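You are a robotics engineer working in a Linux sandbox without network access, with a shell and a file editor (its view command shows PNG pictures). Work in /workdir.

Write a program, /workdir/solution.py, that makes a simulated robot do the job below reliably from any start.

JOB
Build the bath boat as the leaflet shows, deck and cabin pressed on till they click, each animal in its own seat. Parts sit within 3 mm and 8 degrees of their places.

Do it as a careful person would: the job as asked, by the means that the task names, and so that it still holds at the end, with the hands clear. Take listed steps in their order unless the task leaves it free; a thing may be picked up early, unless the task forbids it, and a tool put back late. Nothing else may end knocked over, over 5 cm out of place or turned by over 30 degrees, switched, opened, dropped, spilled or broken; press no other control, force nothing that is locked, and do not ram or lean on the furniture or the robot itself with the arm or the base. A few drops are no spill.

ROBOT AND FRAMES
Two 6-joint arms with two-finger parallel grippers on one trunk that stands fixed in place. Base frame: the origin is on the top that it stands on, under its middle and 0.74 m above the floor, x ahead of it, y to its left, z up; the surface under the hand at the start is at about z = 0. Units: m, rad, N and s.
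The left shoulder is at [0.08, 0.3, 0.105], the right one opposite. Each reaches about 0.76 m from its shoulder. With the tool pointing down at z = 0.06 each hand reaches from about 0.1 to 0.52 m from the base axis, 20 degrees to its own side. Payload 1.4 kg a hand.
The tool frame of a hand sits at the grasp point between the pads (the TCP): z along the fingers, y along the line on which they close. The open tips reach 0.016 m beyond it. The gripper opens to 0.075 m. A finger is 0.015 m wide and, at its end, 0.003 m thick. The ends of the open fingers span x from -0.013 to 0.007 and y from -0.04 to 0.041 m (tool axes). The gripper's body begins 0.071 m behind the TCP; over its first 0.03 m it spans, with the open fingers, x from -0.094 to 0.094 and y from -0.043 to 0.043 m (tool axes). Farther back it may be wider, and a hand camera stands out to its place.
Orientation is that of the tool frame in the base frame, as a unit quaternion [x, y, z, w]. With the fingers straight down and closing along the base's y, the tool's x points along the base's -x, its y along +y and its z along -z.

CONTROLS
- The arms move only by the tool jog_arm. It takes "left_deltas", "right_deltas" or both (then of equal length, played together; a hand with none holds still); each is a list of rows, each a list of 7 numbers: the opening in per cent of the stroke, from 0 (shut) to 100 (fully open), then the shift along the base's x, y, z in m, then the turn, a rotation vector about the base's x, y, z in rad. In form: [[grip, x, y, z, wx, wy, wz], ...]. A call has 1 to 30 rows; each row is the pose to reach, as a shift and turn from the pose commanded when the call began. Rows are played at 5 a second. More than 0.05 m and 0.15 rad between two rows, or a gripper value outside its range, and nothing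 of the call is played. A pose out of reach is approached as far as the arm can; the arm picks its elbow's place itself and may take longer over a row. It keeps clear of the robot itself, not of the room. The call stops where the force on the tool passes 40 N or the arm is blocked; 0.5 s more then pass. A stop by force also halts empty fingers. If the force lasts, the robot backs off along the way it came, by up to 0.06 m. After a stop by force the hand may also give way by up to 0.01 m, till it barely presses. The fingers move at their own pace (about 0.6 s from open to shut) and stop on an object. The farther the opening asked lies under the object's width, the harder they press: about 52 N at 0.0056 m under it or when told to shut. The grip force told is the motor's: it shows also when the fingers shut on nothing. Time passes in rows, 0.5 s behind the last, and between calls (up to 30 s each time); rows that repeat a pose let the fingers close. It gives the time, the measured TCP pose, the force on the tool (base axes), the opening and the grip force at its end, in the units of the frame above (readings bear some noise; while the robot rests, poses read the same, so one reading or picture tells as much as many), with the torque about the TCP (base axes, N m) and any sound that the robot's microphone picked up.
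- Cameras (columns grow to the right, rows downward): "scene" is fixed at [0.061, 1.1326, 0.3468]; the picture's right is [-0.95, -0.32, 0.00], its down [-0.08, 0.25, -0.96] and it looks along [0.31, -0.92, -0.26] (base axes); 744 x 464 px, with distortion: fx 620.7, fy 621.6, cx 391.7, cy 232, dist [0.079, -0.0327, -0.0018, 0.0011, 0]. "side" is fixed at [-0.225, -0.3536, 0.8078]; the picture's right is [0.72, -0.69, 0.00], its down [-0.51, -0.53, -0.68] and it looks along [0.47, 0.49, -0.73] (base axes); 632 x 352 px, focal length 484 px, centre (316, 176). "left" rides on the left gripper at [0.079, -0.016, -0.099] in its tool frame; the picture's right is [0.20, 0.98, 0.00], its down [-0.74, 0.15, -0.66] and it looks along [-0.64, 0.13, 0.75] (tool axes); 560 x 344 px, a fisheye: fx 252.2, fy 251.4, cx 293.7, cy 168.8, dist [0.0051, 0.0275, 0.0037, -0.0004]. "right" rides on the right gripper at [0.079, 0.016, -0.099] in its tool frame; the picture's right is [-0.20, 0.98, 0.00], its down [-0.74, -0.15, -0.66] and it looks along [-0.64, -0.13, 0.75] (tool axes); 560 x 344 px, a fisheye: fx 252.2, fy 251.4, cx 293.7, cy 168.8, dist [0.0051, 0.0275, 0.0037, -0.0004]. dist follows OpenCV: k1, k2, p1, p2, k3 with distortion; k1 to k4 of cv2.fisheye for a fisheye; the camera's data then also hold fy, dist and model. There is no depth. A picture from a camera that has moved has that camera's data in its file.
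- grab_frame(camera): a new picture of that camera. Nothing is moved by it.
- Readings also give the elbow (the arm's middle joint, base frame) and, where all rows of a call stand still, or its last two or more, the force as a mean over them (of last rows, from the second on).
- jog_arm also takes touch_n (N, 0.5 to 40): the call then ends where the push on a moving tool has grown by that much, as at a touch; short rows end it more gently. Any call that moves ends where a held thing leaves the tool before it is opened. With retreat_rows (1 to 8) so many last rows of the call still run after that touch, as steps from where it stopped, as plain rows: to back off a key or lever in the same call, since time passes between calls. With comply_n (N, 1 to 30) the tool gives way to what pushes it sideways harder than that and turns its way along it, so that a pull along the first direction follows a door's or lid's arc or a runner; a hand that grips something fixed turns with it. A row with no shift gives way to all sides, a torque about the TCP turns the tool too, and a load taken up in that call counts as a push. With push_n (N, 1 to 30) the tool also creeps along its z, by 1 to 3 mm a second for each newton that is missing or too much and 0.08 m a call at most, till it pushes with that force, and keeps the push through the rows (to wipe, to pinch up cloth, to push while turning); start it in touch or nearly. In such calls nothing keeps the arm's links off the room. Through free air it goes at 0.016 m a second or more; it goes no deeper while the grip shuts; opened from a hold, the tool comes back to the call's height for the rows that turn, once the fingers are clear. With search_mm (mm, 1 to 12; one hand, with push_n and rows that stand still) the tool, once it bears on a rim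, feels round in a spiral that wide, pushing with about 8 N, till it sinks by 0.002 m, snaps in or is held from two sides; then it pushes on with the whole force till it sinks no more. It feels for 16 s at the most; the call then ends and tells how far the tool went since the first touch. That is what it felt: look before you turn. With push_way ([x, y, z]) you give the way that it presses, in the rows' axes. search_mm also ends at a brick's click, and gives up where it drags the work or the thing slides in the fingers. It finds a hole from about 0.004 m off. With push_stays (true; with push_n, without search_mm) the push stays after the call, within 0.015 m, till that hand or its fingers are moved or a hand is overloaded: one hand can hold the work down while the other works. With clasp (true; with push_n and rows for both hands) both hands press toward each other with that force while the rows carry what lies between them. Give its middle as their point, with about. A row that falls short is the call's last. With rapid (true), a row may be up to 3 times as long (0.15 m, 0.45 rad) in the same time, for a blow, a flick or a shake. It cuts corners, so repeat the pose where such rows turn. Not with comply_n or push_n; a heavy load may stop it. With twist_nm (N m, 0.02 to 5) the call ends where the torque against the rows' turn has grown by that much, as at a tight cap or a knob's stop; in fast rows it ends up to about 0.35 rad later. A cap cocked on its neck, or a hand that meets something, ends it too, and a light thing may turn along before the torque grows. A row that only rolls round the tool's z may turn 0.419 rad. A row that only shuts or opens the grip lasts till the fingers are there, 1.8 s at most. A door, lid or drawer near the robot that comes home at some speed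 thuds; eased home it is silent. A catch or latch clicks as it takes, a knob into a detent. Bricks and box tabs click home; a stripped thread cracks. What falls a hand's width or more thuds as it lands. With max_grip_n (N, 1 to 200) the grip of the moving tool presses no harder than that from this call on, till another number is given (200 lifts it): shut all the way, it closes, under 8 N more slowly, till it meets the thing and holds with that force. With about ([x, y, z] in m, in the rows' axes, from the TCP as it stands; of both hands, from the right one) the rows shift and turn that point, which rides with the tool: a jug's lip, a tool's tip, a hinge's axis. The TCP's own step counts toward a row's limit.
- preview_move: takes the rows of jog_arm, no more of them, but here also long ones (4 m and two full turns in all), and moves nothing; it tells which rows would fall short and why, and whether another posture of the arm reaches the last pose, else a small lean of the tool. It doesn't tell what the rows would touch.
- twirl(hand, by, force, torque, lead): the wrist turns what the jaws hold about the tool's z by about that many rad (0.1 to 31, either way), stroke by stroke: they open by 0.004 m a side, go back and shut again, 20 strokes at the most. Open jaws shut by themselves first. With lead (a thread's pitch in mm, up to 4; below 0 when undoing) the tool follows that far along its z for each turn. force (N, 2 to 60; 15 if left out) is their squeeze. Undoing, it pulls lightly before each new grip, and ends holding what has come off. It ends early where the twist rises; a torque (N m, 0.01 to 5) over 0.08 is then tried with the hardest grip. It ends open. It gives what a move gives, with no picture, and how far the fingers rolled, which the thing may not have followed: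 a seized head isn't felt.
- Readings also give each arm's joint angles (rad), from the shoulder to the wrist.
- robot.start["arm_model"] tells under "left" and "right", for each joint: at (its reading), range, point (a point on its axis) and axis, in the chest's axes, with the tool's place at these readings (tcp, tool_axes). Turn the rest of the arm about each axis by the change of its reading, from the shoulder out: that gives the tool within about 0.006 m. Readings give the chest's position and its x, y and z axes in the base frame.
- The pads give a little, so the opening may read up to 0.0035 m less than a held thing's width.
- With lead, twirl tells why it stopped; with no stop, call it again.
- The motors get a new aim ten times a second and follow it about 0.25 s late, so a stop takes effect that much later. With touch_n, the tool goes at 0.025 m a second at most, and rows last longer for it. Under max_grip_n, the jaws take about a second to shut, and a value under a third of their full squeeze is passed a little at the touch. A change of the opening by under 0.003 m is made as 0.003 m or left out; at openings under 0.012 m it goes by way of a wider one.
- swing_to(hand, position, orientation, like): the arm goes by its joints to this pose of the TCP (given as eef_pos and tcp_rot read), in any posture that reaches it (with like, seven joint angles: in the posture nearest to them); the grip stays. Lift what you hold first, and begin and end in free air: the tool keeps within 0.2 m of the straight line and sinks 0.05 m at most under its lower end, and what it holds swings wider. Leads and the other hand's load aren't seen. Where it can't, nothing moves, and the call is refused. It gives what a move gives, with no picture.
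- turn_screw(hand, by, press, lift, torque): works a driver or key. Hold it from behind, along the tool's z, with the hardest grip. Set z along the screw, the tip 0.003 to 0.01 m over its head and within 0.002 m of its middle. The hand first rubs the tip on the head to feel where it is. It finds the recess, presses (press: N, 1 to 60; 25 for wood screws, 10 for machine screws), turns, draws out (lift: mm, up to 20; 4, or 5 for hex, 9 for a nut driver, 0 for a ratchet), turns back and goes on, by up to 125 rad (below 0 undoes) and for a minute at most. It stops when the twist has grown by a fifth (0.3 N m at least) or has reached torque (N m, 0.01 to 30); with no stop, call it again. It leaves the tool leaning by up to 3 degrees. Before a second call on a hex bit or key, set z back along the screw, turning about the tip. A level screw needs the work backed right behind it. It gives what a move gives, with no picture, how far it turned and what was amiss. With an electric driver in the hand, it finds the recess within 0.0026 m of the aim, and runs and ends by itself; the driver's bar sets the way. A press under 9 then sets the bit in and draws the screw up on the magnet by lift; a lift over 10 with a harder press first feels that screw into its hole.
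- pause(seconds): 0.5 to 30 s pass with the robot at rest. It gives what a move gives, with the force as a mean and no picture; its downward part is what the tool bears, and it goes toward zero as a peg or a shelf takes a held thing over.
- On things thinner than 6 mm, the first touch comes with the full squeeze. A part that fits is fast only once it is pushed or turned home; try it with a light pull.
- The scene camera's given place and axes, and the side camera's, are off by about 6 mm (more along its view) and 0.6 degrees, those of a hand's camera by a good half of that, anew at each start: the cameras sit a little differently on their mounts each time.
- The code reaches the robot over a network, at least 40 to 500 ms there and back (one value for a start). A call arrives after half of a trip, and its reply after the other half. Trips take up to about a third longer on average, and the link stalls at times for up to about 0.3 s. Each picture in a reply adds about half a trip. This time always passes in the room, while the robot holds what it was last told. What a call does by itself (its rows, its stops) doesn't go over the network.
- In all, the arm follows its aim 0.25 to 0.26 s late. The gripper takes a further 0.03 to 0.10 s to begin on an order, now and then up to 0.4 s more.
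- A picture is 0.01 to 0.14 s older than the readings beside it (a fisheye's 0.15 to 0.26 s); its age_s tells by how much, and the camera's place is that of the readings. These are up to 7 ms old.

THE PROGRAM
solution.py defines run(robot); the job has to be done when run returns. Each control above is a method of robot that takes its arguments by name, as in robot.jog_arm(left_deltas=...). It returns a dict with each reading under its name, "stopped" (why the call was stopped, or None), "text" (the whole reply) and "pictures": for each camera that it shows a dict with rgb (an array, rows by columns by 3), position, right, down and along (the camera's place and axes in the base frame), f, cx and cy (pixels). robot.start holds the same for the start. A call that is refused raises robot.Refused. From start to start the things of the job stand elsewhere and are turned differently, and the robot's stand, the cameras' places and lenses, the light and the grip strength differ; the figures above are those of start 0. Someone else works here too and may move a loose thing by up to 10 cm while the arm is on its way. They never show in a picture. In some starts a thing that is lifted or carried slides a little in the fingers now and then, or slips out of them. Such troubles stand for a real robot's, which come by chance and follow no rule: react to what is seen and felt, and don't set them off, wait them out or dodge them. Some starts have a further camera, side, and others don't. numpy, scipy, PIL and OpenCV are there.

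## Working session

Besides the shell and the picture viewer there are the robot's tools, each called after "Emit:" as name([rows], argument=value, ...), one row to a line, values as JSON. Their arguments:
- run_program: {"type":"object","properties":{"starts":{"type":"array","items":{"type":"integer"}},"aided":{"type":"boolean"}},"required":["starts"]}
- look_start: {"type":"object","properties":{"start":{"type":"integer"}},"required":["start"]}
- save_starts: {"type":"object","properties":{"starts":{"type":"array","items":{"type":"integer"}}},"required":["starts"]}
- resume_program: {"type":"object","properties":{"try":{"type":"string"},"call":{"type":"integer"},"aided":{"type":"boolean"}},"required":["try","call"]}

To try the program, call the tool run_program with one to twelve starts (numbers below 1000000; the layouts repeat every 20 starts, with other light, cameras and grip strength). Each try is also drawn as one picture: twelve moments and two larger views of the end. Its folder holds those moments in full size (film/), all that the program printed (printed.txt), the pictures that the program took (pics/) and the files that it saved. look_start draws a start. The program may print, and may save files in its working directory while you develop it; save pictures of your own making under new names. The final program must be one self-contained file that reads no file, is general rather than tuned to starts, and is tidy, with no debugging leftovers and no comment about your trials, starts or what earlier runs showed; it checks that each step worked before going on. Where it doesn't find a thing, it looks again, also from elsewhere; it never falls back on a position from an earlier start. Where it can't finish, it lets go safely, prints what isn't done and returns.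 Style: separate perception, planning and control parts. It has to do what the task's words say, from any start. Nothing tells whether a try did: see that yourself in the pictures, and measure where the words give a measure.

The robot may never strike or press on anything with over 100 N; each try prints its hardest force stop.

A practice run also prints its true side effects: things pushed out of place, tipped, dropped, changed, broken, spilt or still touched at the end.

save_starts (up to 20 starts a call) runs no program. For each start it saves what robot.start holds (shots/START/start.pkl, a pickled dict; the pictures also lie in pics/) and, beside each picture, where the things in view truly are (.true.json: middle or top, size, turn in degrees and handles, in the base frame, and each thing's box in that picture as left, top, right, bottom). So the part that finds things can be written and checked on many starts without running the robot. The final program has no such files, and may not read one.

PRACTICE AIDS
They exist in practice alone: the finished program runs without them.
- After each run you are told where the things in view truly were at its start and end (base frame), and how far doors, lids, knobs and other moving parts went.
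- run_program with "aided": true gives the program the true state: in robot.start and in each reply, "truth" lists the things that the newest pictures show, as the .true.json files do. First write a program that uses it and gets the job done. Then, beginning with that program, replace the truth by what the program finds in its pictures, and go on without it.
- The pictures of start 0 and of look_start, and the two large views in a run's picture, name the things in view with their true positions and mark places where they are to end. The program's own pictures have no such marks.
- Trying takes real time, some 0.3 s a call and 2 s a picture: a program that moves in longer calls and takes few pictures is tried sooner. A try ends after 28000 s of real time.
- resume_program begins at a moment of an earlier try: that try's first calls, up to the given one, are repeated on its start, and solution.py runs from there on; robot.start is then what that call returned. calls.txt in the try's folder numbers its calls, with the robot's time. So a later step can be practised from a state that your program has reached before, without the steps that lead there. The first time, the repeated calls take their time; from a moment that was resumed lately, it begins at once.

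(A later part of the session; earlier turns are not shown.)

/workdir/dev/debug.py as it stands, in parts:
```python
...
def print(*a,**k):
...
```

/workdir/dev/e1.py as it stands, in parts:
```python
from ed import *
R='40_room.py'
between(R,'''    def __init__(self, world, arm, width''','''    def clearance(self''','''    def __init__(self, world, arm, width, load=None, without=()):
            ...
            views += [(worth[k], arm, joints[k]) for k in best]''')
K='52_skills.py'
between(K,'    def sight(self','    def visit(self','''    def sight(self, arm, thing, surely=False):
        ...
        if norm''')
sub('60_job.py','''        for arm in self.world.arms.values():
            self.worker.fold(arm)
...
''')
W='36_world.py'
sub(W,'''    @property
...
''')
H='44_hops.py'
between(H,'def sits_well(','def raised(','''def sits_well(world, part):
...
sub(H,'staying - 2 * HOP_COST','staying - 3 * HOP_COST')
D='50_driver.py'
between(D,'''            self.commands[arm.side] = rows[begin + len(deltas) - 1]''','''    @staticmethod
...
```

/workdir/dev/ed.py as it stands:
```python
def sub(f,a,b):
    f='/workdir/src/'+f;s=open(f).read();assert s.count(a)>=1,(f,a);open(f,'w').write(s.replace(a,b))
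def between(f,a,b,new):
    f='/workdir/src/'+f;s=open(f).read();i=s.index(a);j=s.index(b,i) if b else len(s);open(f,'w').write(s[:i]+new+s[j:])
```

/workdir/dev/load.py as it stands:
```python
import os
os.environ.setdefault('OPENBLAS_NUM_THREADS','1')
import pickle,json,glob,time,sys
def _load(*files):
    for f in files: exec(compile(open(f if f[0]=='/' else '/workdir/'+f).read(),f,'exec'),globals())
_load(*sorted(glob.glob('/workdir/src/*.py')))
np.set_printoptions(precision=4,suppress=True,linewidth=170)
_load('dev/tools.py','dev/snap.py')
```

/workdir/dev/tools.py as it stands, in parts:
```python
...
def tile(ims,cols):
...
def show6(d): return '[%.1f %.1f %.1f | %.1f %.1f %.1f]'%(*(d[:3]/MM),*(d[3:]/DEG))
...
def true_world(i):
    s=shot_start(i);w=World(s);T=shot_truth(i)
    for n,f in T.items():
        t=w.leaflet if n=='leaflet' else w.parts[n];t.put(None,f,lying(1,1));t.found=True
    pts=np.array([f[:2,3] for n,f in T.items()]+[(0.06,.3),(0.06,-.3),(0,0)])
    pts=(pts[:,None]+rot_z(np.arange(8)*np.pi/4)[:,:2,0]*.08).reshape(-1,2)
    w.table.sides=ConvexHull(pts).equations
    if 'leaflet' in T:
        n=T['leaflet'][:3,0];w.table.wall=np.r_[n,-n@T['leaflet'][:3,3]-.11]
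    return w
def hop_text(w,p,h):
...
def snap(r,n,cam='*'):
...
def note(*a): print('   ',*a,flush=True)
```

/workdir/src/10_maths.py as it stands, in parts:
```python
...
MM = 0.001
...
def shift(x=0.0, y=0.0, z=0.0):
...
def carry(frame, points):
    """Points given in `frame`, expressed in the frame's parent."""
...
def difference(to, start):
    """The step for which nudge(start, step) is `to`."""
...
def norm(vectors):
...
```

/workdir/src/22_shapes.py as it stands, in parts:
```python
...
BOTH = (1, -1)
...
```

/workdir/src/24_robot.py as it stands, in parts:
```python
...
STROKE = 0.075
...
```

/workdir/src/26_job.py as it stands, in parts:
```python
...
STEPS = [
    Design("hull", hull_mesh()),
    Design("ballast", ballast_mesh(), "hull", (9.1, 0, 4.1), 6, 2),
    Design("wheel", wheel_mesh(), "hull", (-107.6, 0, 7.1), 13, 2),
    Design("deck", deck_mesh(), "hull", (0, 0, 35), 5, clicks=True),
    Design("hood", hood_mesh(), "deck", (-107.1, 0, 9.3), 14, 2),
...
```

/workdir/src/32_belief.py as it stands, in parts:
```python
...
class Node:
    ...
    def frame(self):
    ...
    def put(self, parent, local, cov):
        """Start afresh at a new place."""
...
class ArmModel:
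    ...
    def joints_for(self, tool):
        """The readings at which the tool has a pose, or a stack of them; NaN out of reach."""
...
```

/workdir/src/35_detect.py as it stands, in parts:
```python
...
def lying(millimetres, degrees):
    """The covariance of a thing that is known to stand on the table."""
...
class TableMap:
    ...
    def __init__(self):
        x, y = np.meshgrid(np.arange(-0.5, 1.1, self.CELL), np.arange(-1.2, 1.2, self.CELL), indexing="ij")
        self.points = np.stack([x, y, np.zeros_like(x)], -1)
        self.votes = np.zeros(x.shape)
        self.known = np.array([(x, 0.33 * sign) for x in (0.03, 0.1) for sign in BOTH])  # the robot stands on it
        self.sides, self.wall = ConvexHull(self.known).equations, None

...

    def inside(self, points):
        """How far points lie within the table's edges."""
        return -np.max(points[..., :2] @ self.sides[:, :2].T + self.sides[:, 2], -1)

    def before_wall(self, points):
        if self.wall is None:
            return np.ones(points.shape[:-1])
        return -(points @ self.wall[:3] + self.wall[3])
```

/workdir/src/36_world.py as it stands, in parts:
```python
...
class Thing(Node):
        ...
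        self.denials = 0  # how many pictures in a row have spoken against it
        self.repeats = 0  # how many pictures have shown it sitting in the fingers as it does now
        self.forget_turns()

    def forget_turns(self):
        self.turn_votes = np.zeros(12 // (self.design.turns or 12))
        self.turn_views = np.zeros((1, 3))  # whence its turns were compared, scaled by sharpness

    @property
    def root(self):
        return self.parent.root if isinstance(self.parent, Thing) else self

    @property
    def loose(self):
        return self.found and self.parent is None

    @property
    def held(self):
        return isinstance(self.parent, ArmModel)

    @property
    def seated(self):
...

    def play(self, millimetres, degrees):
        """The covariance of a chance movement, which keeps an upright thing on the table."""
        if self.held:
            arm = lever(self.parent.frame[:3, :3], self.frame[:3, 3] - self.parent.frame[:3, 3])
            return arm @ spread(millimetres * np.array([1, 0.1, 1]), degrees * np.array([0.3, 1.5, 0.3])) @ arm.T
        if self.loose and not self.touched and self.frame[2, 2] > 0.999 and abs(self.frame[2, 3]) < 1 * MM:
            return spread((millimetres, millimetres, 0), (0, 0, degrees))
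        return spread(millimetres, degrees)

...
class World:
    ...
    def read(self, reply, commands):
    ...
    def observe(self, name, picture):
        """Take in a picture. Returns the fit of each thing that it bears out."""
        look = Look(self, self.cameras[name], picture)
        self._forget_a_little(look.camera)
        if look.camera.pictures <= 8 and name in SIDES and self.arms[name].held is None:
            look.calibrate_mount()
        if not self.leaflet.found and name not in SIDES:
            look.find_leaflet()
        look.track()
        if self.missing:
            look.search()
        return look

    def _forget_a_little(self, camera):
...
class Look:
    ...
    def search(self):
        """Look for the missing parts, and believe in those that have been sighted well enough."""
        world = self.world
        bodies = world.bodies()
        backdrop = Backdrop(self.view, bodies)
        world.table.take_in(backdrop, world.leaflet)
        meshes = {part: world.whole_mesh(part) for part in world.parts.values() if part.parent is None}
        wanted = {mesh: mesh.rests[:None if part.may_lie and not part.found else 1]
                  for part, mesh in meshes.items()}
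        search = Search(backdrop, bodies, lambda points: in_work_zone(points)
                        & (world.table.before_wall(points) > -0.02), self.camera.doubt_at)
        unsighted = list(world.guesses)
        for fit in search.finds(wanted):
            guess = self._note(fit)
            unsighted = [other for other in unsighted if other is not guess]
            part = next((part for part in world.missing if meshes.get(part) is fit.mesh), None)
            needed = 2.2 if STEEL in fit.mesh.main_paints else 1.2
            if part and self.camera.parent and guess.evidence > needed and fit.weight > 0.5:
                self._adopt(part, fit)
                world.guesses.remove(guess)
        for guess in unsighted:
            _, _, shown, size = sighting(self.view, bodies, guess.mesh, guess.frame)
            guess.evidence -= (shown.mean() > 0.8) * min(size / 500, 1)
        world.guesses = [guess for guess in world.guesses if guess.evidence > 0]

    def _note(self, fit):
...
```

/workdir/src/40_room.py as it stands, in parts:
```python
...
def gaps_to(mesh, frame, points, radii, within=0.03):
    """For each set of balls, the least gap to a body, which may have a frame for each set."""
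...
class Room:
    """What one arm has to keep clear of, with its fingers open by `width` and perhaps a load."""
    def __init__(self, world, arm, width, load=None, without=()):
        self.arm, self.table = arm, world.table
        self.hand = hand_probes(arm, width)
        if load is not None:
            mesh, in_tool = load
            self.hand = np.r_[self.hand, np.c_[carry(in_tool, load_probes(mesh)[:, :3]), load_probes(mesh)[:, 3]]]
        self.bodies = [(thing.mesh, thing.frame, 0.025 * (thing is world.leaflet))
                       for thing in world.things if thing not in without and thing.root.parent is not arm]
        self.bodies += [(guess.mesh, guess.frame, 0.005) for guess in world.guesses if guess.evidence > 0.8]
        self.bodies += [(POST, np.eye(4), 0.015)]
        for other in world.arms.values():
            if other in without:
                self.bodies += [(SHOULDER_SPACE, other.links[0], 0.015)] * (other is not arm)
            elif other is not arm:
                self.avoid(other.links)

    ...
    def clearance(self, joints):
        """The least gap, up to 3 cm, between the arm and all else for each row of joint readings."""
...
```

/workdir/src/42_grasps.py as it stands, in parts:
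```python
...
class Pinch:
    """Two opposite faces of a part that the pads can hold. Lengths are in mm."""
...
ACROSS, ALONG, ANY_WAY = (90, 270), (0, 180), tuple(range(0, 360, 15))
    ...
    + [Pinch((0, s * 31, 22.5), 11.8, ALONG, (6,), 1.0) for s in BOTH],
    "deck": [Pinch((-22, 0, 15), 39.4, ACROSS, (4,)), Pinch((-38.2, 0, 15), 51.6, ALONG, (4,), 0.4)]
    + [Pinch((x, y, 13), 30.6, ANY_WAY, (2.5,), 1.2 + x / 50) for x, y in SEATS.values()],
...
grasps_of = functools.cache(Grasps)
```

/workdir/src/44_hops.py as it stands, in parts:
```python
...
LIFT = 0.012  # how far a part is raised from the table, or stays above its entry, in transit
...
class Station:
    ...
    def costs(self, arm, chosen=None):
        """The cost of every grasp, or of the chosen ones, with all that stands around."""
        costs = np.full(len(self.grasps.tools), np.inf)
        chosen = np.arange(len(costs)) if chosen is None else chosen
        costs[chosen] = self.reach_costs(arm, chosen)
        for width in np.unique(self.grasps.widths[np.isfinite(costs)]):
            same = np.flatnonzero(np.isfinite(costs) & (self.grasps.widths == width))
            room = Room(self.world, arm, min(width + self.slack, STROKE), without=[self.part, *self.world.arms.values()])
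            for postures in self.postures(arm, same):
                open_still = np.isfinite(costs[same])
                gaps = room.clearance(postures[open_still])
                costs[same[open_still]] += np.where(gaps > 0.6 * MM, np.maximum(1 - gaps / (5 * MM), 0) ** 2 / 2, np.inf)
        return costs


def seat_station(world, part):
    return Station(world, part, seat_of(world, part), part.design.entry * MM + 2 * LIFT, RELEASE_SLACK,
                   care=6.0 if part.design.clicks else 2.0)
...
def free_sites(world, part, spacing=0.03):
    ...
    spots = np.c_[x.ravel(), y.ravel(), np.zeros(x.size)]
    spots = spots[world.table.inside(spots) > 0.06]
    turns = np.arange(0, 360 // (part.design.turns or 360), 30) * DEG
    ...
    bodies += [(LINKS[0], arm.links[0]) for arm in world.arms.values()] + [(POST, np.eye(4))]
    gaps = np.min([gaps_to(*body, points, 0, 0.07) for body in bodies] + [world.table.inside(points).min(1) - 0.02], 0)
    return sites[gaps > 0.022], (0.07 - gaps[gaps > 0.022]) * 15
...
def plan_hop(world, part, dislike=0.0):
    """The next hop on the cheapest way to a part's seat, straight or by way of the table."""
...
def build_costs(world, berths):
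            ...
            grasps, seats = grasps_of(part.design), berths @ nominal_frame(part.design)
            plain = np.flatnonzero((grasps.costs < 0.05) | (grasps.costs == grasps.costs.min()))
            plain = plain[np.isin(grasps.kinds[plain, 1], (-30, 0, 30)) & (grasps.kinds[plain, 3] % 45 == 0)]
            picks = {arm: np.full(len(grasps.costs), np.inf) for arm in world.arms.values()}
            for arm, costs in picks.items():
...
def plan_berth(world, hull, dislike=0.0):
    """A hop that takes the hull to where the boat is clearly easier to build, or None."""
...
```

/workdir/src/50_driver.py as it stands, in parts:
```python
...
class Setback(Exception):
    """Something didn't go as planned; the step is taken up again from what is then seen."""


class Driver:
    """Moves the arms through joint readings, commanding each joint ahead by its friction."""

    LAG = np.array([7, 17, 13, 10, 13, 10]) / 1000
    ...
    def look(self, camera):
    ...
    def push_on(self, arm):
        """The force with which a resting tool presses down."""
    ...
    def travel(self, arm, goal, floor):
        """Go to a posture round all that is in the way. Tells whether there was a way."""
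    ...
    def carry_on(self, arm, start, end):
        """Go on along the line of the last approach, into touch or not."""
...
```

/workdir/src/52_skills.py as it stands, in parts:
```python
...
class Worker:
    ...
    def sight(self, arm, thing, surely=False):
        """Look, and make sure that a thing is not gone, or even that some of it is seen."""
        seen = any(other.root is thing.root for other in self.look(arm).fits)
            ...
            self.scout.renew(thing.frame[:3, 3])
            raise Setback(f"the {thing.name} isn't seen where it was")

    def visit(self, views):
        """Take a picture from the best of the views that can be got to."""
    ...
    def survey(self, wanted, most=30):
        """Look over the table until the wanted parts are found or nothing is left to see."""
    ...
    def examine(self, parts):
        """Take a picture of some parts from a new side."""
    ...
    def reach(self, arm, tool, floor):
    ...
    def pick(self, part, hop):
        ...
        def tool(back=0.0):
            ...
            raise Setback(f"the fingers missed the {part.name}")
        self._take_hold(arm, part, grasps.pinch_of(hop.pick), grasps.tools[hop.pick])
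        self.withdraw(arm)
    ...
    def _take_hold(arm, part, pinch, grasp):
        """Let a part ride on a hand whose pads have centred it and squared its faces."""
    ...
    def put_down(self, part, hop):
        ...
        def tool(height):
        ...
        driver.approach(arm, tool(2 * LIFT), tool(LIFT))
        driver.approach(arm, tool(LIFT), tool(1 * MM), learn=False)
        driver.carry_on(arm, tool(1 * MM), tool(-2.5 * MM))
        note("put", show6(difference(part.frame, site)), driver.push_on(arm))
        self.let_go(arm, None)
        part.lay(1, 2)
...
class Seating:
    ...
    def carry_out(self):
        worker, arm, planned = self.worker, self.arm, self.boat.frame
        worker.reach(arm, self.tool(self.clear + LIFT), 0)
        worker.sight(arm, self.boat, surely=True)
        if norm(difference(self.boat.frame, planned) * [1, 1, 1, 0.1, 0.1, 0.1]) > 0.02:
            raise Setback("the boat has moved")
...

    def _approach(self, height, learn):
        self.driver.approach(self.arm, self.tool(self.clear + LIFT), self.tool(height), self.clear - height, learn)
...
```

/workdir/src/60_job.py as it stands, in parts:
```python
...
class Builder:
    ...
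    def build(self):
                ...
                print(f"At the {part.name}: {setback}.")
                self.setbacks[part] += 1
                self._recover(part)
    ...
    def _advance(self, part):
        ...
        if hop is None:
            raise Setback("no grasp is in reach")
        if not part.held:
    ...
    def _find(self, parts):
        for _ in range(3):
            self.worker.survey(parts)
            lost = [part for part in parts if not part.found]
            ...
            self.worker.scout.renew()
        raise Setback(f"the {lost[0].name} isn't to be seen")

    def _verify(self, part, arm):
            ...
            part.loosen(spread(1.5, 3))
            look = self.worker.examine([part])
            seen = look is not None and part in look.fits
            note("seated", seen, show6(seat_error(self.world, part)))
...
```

View /workdir/dev/v/b.png

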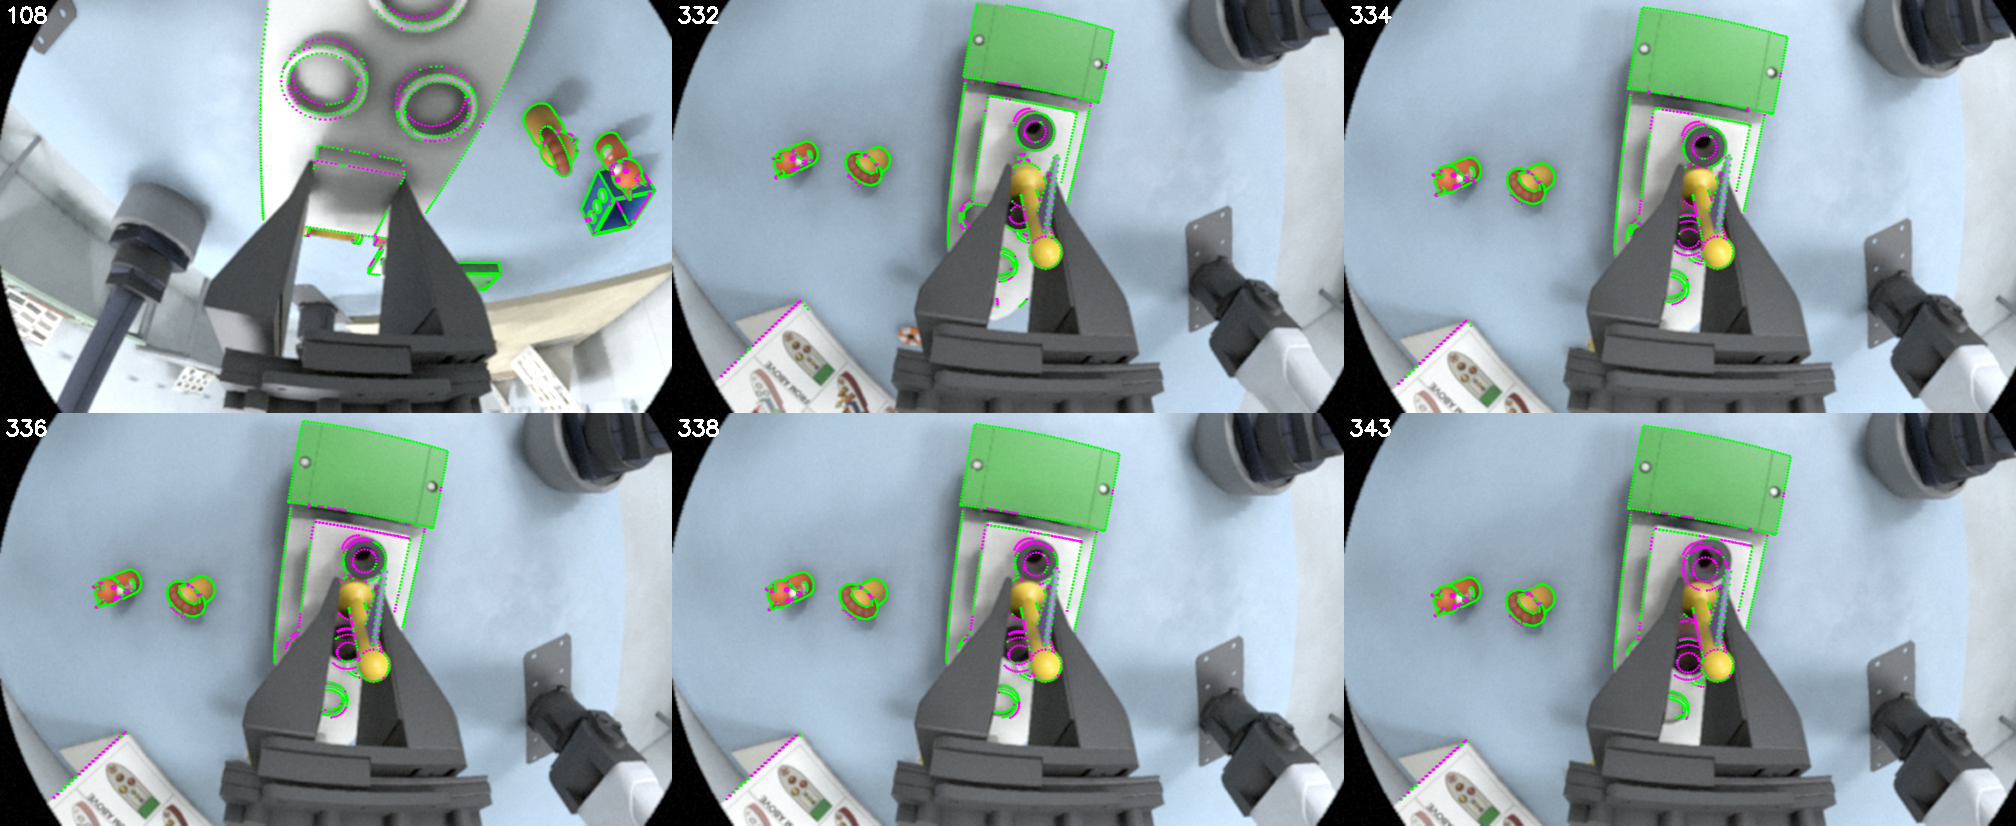

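```bash
cd /workdir/dev; cat > t27.py <<'E'
# table map at a snapshot: t27.py RUN N [RUN N ...]
from load import *
ims=[]
for r,n in zip(sys.argv[1::2],sys.argv[2::2]):
    w,name,pic,truth=snap(r,int(n));v=w.table.votes;P=w.table.points
    im=np.zeros(v.shape+(3,),np.uint8);im[...,1]=np.clip(v*40,0,255);im[...,2]=np.clip(-v*40,0,255);im[...,0]=(w.table.inside(P)>0)*120
    im=cv2.resize(im[::-1,::-1].copy(),None,fx=3,fy=3,interpolation=0)
    px=lambda p:(int((1.2-p[1])*300),int((1.1-p[0])*300))
    for t in w.things: cv2.circle(im,px(t.frame[:3,3]),4,(255,255,255),-1);cv2.putText(im,t.name[:3],px(t.frame[:3,3]),0,.4,(0,0,0),1)
    for g in w.guesses: cv2.circle(im,px(g.frame[:3,3]),6,(0,255,255),1)
    for p in ((.06,.3),(.06,-.3),(0,0)): cv2.circle(im,px(p),10,(255,0,255),1)
    ims.append(im)
cv2.imwrite('v/a.png',tile(ims,2))
E
python3 t27.py 015_start24 97 015_start20 128; cp v/a.png v/b.png; python3 see.py 015_start24 - 107 113 s1.3 raw; python3 -c "
import cv2,numpy as np
a=cv2.imread('v/a.png');b=cv2.imread('v/b.png');a=cv2.resize(a,(b.shape[1],a.shape[0]*b.shape[1]//a.shape[1]));cv2.imwrite('v/a.png',np.vstack([b,a]))"; grep -h "NEW.*ballast" ../runs/015_start2[23]/notes.txt | cut -c1-200
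```

```text
    #0 r t0 1.5s fits:lea5,cab5,bal5 NEW cabin,ballast
    #0 r t0 3.3s fits:gir4,fun6,fun6,bal5 NEW giraffe,fore funnel,aft funnel,ballast
```

View /workdir/dev/v/a.png

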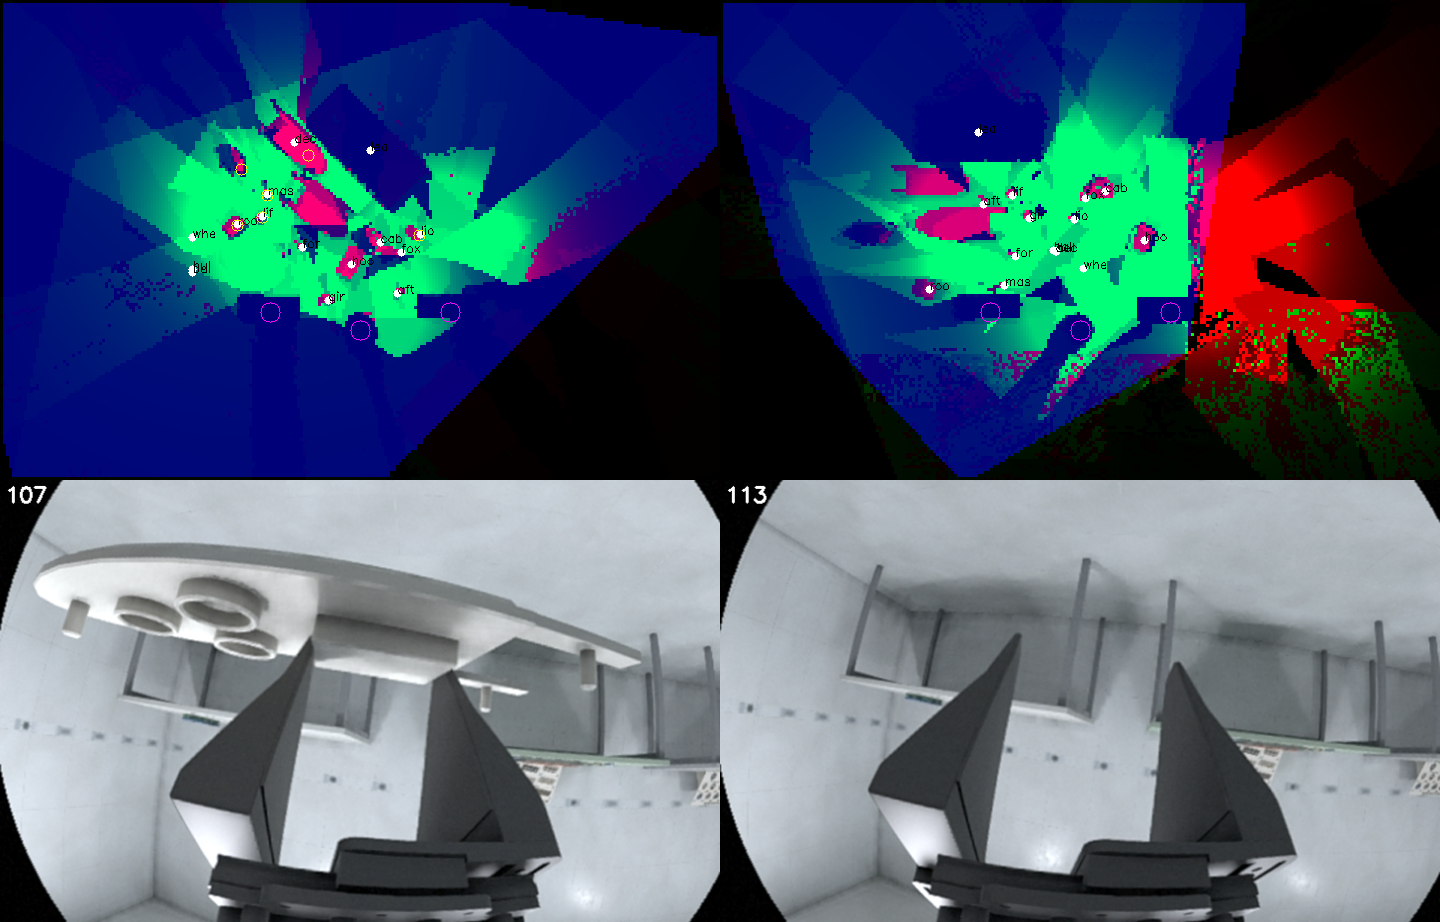

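```bash
cd /workdir/dev; python3 - <<'E'
from load import *
for r,n in (('015_start22',41),('015_start23',13)):
    w,name,pic,truth=snap(r,n);p=w.parts['ballast'];print(p.frame[:2,3],[([d.name for d in STEPS if d.mesh is g.mesh],g.frame[:2,3].round(2),round(g.evidence,1)) for g in w.guesses])
    w.guesses=[];print(hop_text(w,p,plan_hop(w,p)))
E
sed -n '/== giraffe/,/doesn/p' ../runs/015_start20/notes.txt | grep -v "overrun\|#" | head -14| cut -c1-150; python3 see.py 015_start20 lion 402 404 c2 z400 s3; cp v/a.png v/b.png;  python3 see.py 015_start20 gir 430 440 443 c3 z400 s3;  python3 -c "
import cv2,numpy as np
cv2.imwrite('v/a.png',np.hstack([cv2.imread('v/b.png'),cv2.imread('v/a.png')]))"
```

```text
[ 0.4132 -0.2292] [(['ballast'], array([ 0.41, -0.23]), np.float64(1.6)), (['ballast'], array([0.05, 0.02]), np.float64(0.6)), (['ballast'], array([0.73, 0.19]), np.float64(0.2))]
r w43 tilt40 r0.35 c3.0
[ 0.3434 -0.0074] [(['lion'], array([ 0.04, -0.15]), np.float64(1.2)), (['deck'], array([ 0.5 , -0.15]), np.float64(0.0)), (['ballast'], array([ 0.26, -0.3 ]), np.float64(0.3)), (['ballast'], array([ 0.35, -0.01]), np.float64(1.5)), (['ballast'], array([0.32, 0.27]), np.float64(0.7)), (['roof'], array([0.55, 0.15]), np.float64(0.4))]
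l w17 tilt0 r0.41 c0.4
    == giraffe l w24 tilt0 r0.32 c0.3
    pick error [0.8 1.3 76.1 | 0.4 0.3 0.3]
    pick error [0.1 0.6 0.7 | 0.1 0.2 0.1]
    width 0.0224 0.023600000000000003
    in hand [0.1 -0.1 -1.5 | -0.0 0.6 -1.1]
    hover [-0.4 1.6 5.2 | 0.1 0.2 -0.1] [0.2 0.2 0.2 | 0.3 0.3 0.6]
    hover [0.3 1.2 4.5 | 0.1 0.0 0.0] [0.2 0.2 0.2 | 0.3 0.3 0.6]
    shift giraffe 7.8 0.35 0.38 [-1.5 -1.4 0.3 | -1.3 1.0 0.5]
    hover [-1.4 1.3 3.8 | 0.2 0.6 0.1] [0.2 0.2 0.2 | 0.3 0.3 0.6]
    hover [-0.1 2.5 2.6 | 0.4 -0.1 -0.1] [0.2 0.2 0.2 | 0.3 0.3 0.6]
    enter [-1.6 3.3 1.2 | 0.5 0.1 -0.1] 10.37
    hover [0.5 0.4 6.1 | 0.3 0.1 -0.1] [0.2 0.2 0.2 | 0.3 0.3 0.6]
    enter [-0.3 3.1 1.2 | 0.1 0.1 0.3] 9.16
    hover [0.4 2.3 1.3 | 0.8 0.2 0.2] [0.5 0.4 0.4 | 0.3 0.2 0.5]
402 [2.5 0.3 25.8 | -138.4 -104.7 12.6] sup 0.50 fill 0.60 shown 0.96 size 4395 sur 1.4
    shift lion 39.9 0.48 0.5 [-2.8 2.0 0.5 | 2.7 4.0 -0.4]
404 [5.8 -0.3 24.7 | -134.9 -102.6 17.0] sup 0.50 fill 0.55 shown 0.96 size 4472 sur 2.0
430 [-0.1 0.2 24.1 | 47.9 172.8 -0.2] sup 0.42 fill 0.84 shown 0.99 size 5858 sur 1.4
440 [-0.1 0.2 24.1 | 48.0 172.8 -0.2] sup 0.34 fill 0.80 shown 0.98 size 5842 sur 1.6
443 [-0.1 0.2 24.1 | 48.0 172.8 -0.2] sup 0.37 fill 0.81 shown 0.97 size 5806 sur 2.7
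```

View /workdir/dev/v/a.png

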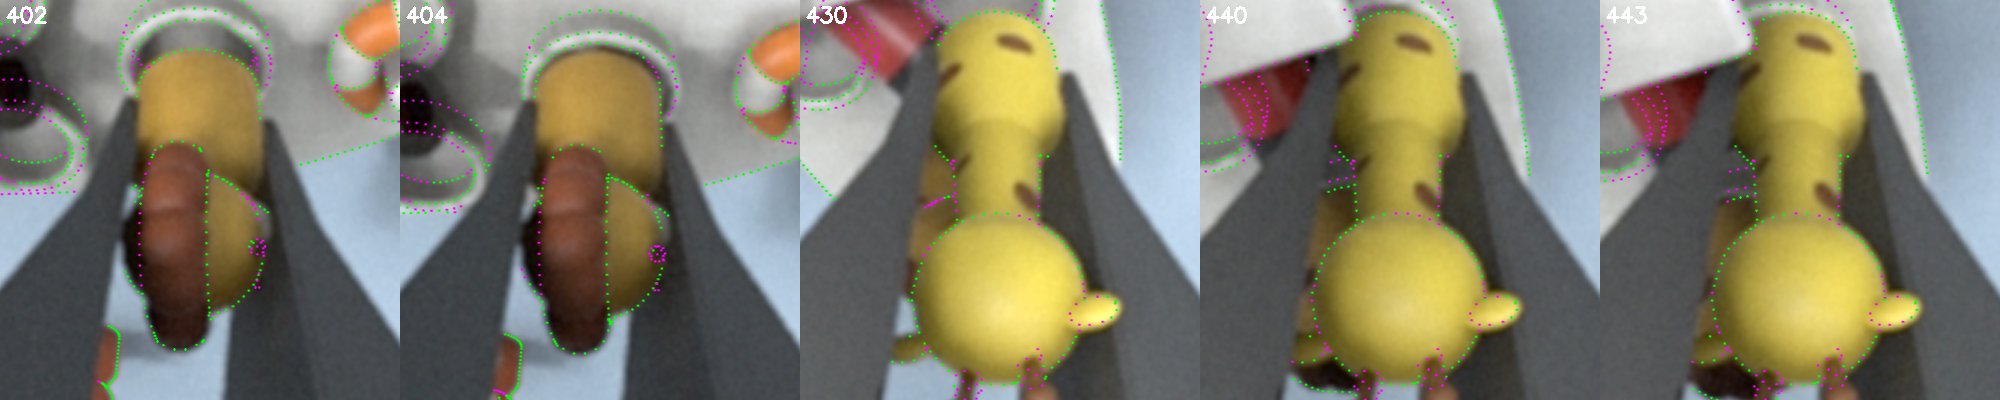

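```bash
cd /workdir/dev; cat > /tmp/e.py <<'E'
import sys;sys.path.insert(0,'/workdir/dev')
from ed import *
# stale guesses
sub('36_world.py','''        if self.missing:
            look.search()
        return look''','''        if self.missing:
            look.search()
        self.guesses = [guess for guess in self.guesses if guess.evidence > 0 and self.missing]
        return look''')
sub('36_world.py','''        world.guesses = [guess for guess in world.guesses if guess.evidence > 0]
''','')
sub('40_room.py','''        self.bodies += [(guess.mesh, guess.frame, 0.005) for guess in world.guesses if guess.evidence > 0.8]''',
'''        self.bodies += [(guess.mesh, guess.frame, 0.005) for guess in world.guesses if guess.evidence > 0.8
                        and all(norm(guess.frame[:2, 3] - thing.frame[:2, 3]) > 0.03 for thing in world.things)]''')
# firm ground
sub('35_detect.py','''        self.known = np.array([(x, 0.33 * sign) for x in (0.03, 0.1) for sign in BOTH])  # the robot stands on it
''','''        self.known = np.array([(x, 0.33 * sign) for x in (0.03, 0.1) for sign in BOTH] + [(0, 0)])  # what it bears
''')
between('35_detect.py','''    def inside(self, points):''','''    def before_wall''','''    def inside(self, points):
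        """How far points lie within what looks like the table."""
        return -np.max(points[..., :2] @ self.sides[:, :2].T + self.sides[:, 2], -1)

    def surely_inside(self, points, things):
        """How far points lie within the ground between all that stands or stood on the table."""
        sides = ConvexHull(np.concatenate([self.known] + [thing.footprint for thing in things if thing.loose])).equations
        return -np.max(points[..., :2] @ sides[:, :2].T + sides[:, 2], -1)

''')
sub('36_world.py','''    def play(self, millimetres''','''    @property
    def footprint(self):
        points = carry(self.frame, self.mesh.corners)
        return points[points[:, 2] < points[:, 2].min() + 3 * MM, :2]

    def play(self, millimetres''')
sub('44_hops.py','''    spots = spots[world.table.inside(spots) > 0.06]''','''    spots = spots[world.table.surely_inside(spots, world.things) > 0.015]''')
sub('44_hops.py','''    gaps = np.min([gaps_to(*body, points, 0, 0.07) for body in bodies] + [world.table.inside(points).min(1) - 0.02], 0)''',
'''    edge = world.table.surely_inside(points, world.things).min(1) + 0.045
    gaps = np.min([gaps_to(*body, points, 0, 0.07) for body in bodies] + [edge], 0)''')
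sub('52_skills.py','''        self._take_hold(arm, part,''','''        self.world.table.known = np.r_[self.world.table.known, part.footprint]
        self._take_hold(arm, part,''')
sub('52_skills.py','''        driver.carry_on(arm, tool(1 * MM), tool(-2.5 * MM))
        note("put", show6(difference(part.frame, site)), driver.push_on(arm))
''','''        for height in np.array([-2.5, -5, -7.5, -10]) * MM:
            driver.carry_on(arm, tool(height + 2.5 * MM), tool(height))
            note("put", show6(difference(part.frame, site)), driver.push_on(arm))
            if part.frame[2, 3] - site[2, 3] > height + 1.5 * MM:
                break
        else:
            raise Setback(f"nothing bears the {part.name}")
''')
sub('52_skills.py','tool(LIFT), tool(1 * MM), learn=False)','tool(LIFT), tool(0), learn=False)')
# clearance with closed and open fingers
between('44_hops.py','''        for width in np.unique(self.grasps.widths''','''def seat_station''','''        without = [self.part, *self.world.arms.values()]
        for width in np.unique(self.grasps.widths[np.isfinite(costs)]):
            same = np.flatnonzero(np.isfinite(costs) & (self.grasps.widths == width))
            shut, wide = (Room(self.world, arm, min(width + slack, STROKE), without=without) for slack in (-1 * MM, self.slack))
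            grasp, lift, standoff = self.postures(arm, same)
            gaps = np.ones(len(same))
            for room, postures in ((wide, grasp), (shut, grasp), (wide, standoff), (shut, lift)):
                left = gaps > 1 * MM
                gaps[left] = np.minimum(gaps[left], room.clearance(postures[left]))
            costs[same] += np.where(gaps > 1 * MM, 3 * np.maximum(1 - gaps / (4 * MM), 0) ** 2, np.inf)
        return costs


''')
sub('42_grasps.py','''"deck": [Pinch((-22, 0, 15), 39.4, ACROSS, (4,)), Pinch((-38.2, 0, 15), 51.6, ALONG, (4,), 0.4)]''',
'''"deck": [Pinch((-22, 0, 15), 39.4, (90,), (4, 3)), Pinch((-22, 0, 15), 39.4, (270,), (4, 3), 1.5),
             Pinch((-38.2, 0, 15), 51.6, ALONG, (4, 3), 0.4)]''')
# peeking past the load
between('52_skills.py','''        worker.reach(arm, self.tool(self.clear + LIFT), 0)''','''        if norm(difference(self.boat.frame''','''        self._find_boat()
''')
sub('52_skills.py','''    def _approach(self, height, learn):''','''    def _find_boat(self):
        """Come over the seat with the boat seen anew, from the side if the load hides it."""
        over = self.tool(self.clear + LIFT)
        self.worker.reach(self.arm, over, 0)
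        if self.worker.sight(self.arm, self.boat):
            return
        for side in BOTH:
            joints = self.arm.joints_for(shift(*self.boat.frame[:3, :3] @ (0, 0.05 * side, 0.02)) @ over)
            if self.driver.travel(self.arm, joints, 0) and self.worker.sight(self.arm, self.boat):
                return self.worker.reach(self.arm, self.tool(self.clear + LIFT), 0)
        self.worker.sight(self.arm, self.boat, surely=True)

    def _approach(self, height, learn):''')
sub('52_skills.py','''        """Look, and make sure that a thing is not gone, or even that some of it is seen."""''','''        """Look, and tell whether some of a thing is seen. That it is gone is a setback."""''')
sub('52_skills.py','''            raise Setback(f"the {thing.name} isn't seen where it was")
''','''            raise Setback(f"the {thing.name} isn't seen where it was")
        return seen
''')
# patience
sub('50_driver.py','''taken up again from what is then seen."""
''','''taken up again from what is then seen."""

    def __init__(self, reason, gravity=1):
        super().__init__(reason)
        self.gravity = gravity
''')
sub('60_job.py','self.setbacks[part] += 1','self.setbacks[part] += setback.gravity')
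sub('60_job.py','''            raise Setback("no grasp is in reach")''','''            self.worker.examine([part])
            raise Setback("no grasp is in reach", 3)''')
sub('60_job.py','''isn't to be seen")''','''isn't to be seen", 6)''')
sub('60_job.py','for _ in range(3):\n            self.worker.survey(parts)','for _ in range(2):\n            self.worker.survey(parts)')
s=open('/workdir/dev/snap.py').read()
s=s.replace("    w.table.sides=ConvexHull(pts).equations","    w.table.sides=ConvexHull(pts).equations;w.table.known=np.concatenate([w.table.known]+[t.footprint for t in w.things])")
open('/workdir/dev/snap.py','w').write(s)
E
python3 /tmp/e.py; cat t25.py; (python3 t25.py 0 1 2 3 4 5 6 7 8 9 > a.out 2>&1 & python3 t25.py 10 11 12 13 14 15 16 17 18 19 > b.out 2>&1; wait); cat a.out b.out | cut -c1-200
```

```text
from load import *
for i in map(int,sys.argv[1:]):
    w=true_world(i);t=time.time();h=w.parts['hull'];hop=plan_berth(w,h)
    print('== layout',i,h.frame[:2,3].round(2),round(heading(h.frame)/DEG),hop_text(w,h,hop),hop and round(heading(hop.site)/DEG),'%.1fs'%(time.time()-t),flush=True)
    berth 26.4 371 [13.9 13.9 14.5]
== layout 0 [0.33 0.37] 91 l w24 tilt0 r0.28 c0.2 via(0.23,0.05) 60 12.0s
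    berth 26.4 61 [18.4 18.7 18.8]
== layout 1 [ 0.33 -0.11] -45 r w24 tilt10 r0.32 c0.2 via(0.38,-0.16) 0 0.4s
    berth 23.0 142 [14.  14.2 14.9]
== layout 2 [0.4  0.11] -137 l w24 tilt0 r0.38 c0.1 via(0.29,0.05) 90 0.4s
    berth 18.1 41 [15.7 16.4 16.4]
== layout 3 [0.39 0.16] -135 NONE None 0.3s
    berth 33.7 54 [18.8 19.8 20.7]
== layout 4 [0.38 0.14] -131 l w24 tilt0 r0.35 c0.1 via(0.32,0.14) 90 0.3s
    berth 27.0 195 [12.  13.  13.4]
== layout 5 [0.26 0.15] -43 l w50 tilt0 r0.25 c0.4 via(0.29,0.08) 90 0.7s
    berth 36.6 289 [20.6 22.5 22.5]
== layout 6 [0.39 0.1 ] -132 l w24 tilt0 r0.38 c0.2 via(0.32,-0.01) 60 0.8s
    berth 25.7 155 [11.7 12.8 12.9]
== layout 7 [0.38 0.07] -136 l w24 tilt0 r0.39 c0.1 via(0.35,0.14) -60 0.6s
    berth 16.6 222 [14.5 14.6 14.9]
== layout 8 [0.37 0.14] -135 NONE None 0.6s
    berth 77.1 81 [33.5 33.5 33.6]
== layout 9 [ 0.49 -0.07] -180 r w24 tilt10 r0.47 c0.2 via(0.32,0.11) -60 0.4s
    berth 31.5 252 [10.8 11.8 11.9]
== layout 10 [ 0.29 -0.28] -3 r w50 tilt0 r0.23 c0.4 via(0.29,-0.16) -90 11.1s
    berth 33.8 171 [22.4 22.5 22.7]
== layout 11 [0.36 0.37] -47 l w24 tilt0 r0.30 c0.1 via(0.38,0.32) -30 1.4s
    berth 29.0 102 [21.6 22.6 27.1]
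== layout 12 [0.44 0.13] -139 l w24 tilt10 r0.40 c0.5 via(0.29,0.08) 0 0.4s
    berth 35.4 130 [12.3 14.  14.1]
== layout 13 [0.37 0.29] -90 l w24 tilt0 r0.30 c0.1 via(0.35,0.23) 30 0.5s
    berth 28.8 164 [17.8 17.9 19. ]
== layout 14 [0.32 0.27] -81 l w24 tilt0 r0.26 c0.2 via(0.38,0.23) -120 0.5s
    berth 61.4 273 [13.2 13.3 13.6]
== layout 15 [0.24 0.21] -100 l w24 tilt0 r0.19 c0.2 via(0.29,0.05) 90 0.7s
    berth 30.7 285 [23.8 24.1 24.7]
== layout 16 [0.29 0.32] 129 l w24 tilt0 r0.21 c0.1 via(0.32,0.17) 90 0.7s
    berth 22.2 85 [15.  17.  17.9]
== layout 17 [0.43 0.12] -135 l w24 tilt10 r0.40 c0.3 via(0.26,0.02) -30 0.4s
    berth 22.4 171 [9.5 9.8 9.9]
== layout 18 [0.32 0.15] -91 l w24 tilt0 r0.29 c0.0 via(0.23,-0.04) -60 0.5s
    berth 27.6 140 [14.2 15.6 15.6]
== layout 19 [0.37 0.18] -90 l w24 tilt0 r0.33 c0.1 via(0.29,-0.07) 0 0.4s
```

```bash
cd /workdir/dev; python3 - <<'E'
from ed import *
sub('44_hops.py','''            plain = np.flatnonzero((grasps.costs < 0.05) | (grasps.costs == grasps.costs.min()))
            plain = plain[np.isin(grasps.kinds[plain, 1], (-30, 0, 30)) & (grasps.kinds[plain, 3] % 45 == 0)]
''','''            pinch, lean, depth, way = grasps.kinds.T
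            plain = np.flatnonzero((grasps.costs < 0.45) & np.isin(lean, (-30, 0, 30)) & (way % 45 == 0)
                                   & (depth == [grasps.pinches[int(k)].depths[0] for k in pinch]))
''')
E
cat > t22.py <<'E'
from load import *
_n=note
def note(*a): pass
import load;load.note=note
for i in map(int,sys.argv[1:]):
    w=true_world(i);h=w.parts['hull'];hop=plan_berth(w,h);out=[]
    if hop: h.put(None,hop.site,lying(1,1))
    for d in STEPS[1:]:
        p=w.parts[d.name];o=[]
        for k in range(4 if p.found else 0):
            h=plan_hop(w,p);o.append('NONE' if h is None else '%s%.0f/%.1f'%(h.arm.side[0],grasps_of(d).widths[h.pick]/MM,h.cost))
            if h is None or h.site is None: break
            p.put(None,h.site,lying(1,1))
        p.put(w.parts[d.base],shift(*np.array(d.seat)*MM),lying(1,1));p.found=True
        out.append(d.name.split()[-1][:3]+':'+'>'.join(o))
    print(i,'moved' if hop else 'stays',' '.join(out),flush=True)
E
(python3 t22.py 0 1 2 3 4 5 6 7 8 9 > a.out 2>&1 & python3 t22.py 10 11 12 13 14 15 16 17 18 19 > b.out 2>&1; wait); cat a.out b.out | cut -c1-260
```

```text
0 moved bal:l43/1.2 whe:l42/0.2 dec:l31/1.8 hoo:r52/0.3 cab:r48/0.3 roo:l54/0.7 fun:l18/0.1 fun:l18/0.1 mas:l7/1.8 lif:l32/0.1 lio:l24/0.2 gir:l24/0.5 fox:l24/2.4
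1 moved bal:r43/1.8 whe:r42/0.2 dec:r39/0.5 hoo:r52/3.3>r52/1.1 cab:r48/0.1 roo:r68/1.0 fun:r18/0.3 fun:NONE mas:r18/3.3>r7/0.4 lif:r32/0.3 lio:r24/1.3 gir:r24/2.3 fox:r24/0.6
2 moved bal:r43/2.6 whe:l42/0.7 dec:l31/4.2 hoo:r52/0.3 cab:r48/0.3 roo:l54/0.8 fun:l18/0.1 fun:r18/0.2 mas:l7/0.7 lif:l32/0.1 lio:l24/0.7 gir:l24/1.6 fox:l24/2.4
3 stays bal:l17/0.3 whe:l42/0.1 dec:l31/2.7 hoo:l52/0.3 cab:l48/0.1 roo:l54/0.9 fun:l18/0.1 fun:l18/1.2 mas:l7/1.3 lif:l32/0.6 lio:r24/2.4>l24/0.3 gir:l24/1.0 fox:l24/2.5
4 moved bal:l17/0.3 whe:l12/4.7>r42/0.2 dec:l31/3.0 hoo:l52/0.2 cab:l48/0.1 roo:l54/0.8 fun:l18/0.4 fun:l18/1.9 mas:l7/0.8 lif:l32/0.1 lio:r24/2.4>l24/0.3 gir:l24/1.3 fox:l24/1.3
5 moved bal:r17/0.4 whe:l42/0.0 dec:l52/1.4 hoo:r52/1.2 cab:l48/0.1 roo:l54/0.9 fun:l18/0.5 fun:l18/0.1 mas:r7/1.2 lif:l32/0.2 lio:l24/0.2 gir:l24/1.4 fox:l24/2.2
6 moved bal:r17/0.2 whe:l42/1.5 dec:l31/3.8 hoo:r52/0.2 cab:l48/0.4 roo:l68/1.4 fun:r18/0.1 fun:l18/1.3 mas:l18/3.0>r7/0.7 lif:NONE lio:l24/0.3 gir:r24/2.7 fox:r24/5.0>r24/0.9
7 moved bal:l17/0.4 whe:l42/0.0 dec:l31/2.8 hoo:l52/0.7 cab:r48/2.4>l48/0.0 roo:l54/1.2 fun:l18/0.3 fun:l18/0.1 mas:l7/0.7 lif:l32/0.3 lio:l24/0.4 gir:l24/2.3 fox:r24/2.8>l24/0.3
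8 stays bal:l17/0.4 whe:l42/0.1 dec:l39/1.1 hoo:l52/0.3 cab:l60/2.7 roo:l10/4.5 fun:l18/0.1 fun:l18/0.5 mas:l7/0.8 lif:l32/0.1 lio:r24/2.5>l24/0.3 gir:l24/0.5 fox:l24/1.9
9 moved bal:NONE whe:NONE dec:r31/6.4>r52/1.0 hoo:r52/0.2 cab:r48/0.3 roo:l10/7.0>r54/0.9 fun:r18/0.1 fun:r18/0.5 mas:r7/2.3 lif:l32/0.8 lio:l24/0.7 gir:r24/3.9>l24/1.2 fox:r24/2.5
10 moved bal:r17/0.9 whe:NONE dec:r52/0.7 hoo:r52/0.8 cab:r48/0.1 roo:l54/1.2 fun:r18/0.1 fun:r18/0.1 mas:r7/1.2 lif:r32/0.1 lio:r24/0.3 gir:r24/2.0 fox:r24/2.4
11 moved bal:r17/0.3 whe:l42/2.7 dec:l52/1.5 hoo:NONE cab:l60/0.6 roo:l68/1.2 fun:r18/1.8 fun:l18/0.1 mas:NONE lif:l32/0.1 lio:r24/0.9 gir:r24/1.7 fox:l24/1.3
12 moved bal:l17/0.3 whe:l42/0.0 dec:l52/3.8>l39/0.1 hoo:r52/0.3 cab:r48/0.4 roo:l68/2.6 fun:NONE fun:NONE mas:l7/1.5 lif:l32/0.2 lio:r24/3.0 gir:l24/0.5 fox:l24/2.9>l24/0.8
13 moved bal:l17/0.3 whe:l42/0.1 dec:l39/0.9 hoo:l52/1.4 cab:l48/0.0 roo:l54/0.8 fun:l18/0.1 fun:l18/0.1 mas:l7/0.7 lif:l32/0.1 lio:r24/2.6>l24/0.3 gir:l24/0.9 fox:l24/4.0>l24/0.3
14 moved bal:l17/0.4 whe:l42/0.2 dec:l52/0.4 hoo:l52/0.2 cab:r48/2.3>l48/0.0 roo:l54/0.8 fun:l18/0.1 fun:r18/4.5>l18/0.1 mas:l7/1.3 lif:l32/0.1 lio:l24/0.2 gir:l24/2.0 fox:l24/2.6
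15 moved bal:r17/0.3 whe:l42/0.2 dec:l31/1.7 hoo:r52/0.2 cab:r48/0.3 roo:l54/0.8 fun:l18/0.1 fun:l18/0.1 mas:r7/0.7 lif:l32/0.1 lio:l24/0.7 gir:l24/1.3 fox:l24/2.5>l24/0.3
16 moved bal:l17/0.4 whe:l42/0.2 dec:l31/2.5 hoo:l52/2.3 cab:l48/0.4 roo:l68/4.6 fun:l18/0.1 fun:r18/1.3 mas:r18/2.9>l7/0.7 lif:l32/0.6 lio:l24/0.3 gir:l24/2.6>l24/0.5 fox:l24/3.4>l24/1.3
17 moved bal:r17/0.8 whe:l42/0.6 dec:l31/5.0>l39/0.2 hoo:r52/0.3 cab:r48/0.1 roo:l54/1.2 fun:r18/0.1 fun:r18/0.1 mas:l7/0.5 lif:l32/0.3 lio:l24/2.2 gir:r24/0.4 fox:r24/2.5
18 moved bal:r17/0.3 whe:l42/0.0 dec:l39/0.0 hoo:r52/0.2 cab:r48/0.1 roo:l54/0.9 fun:NONE fun:l18/0.1 mas:r7/0.7 lif:l32/0.6 lio:l24/3.5>r24/0.3 gir:r24/0.9 fox:l24/2.5
19 moved bal:r17/0.3 whe:l42/0.2 dec:l39/0.5 hoo:r52/0.2 cab:r48/0.0 roo:l68/1.0 fun:l18/0.3 fun:r18/0.5 mas:l7/1.4 lif:l32/0.6 lio:r24/1.2 gir:r24/2.5 fox:r24/2.6>r24/0.3
```

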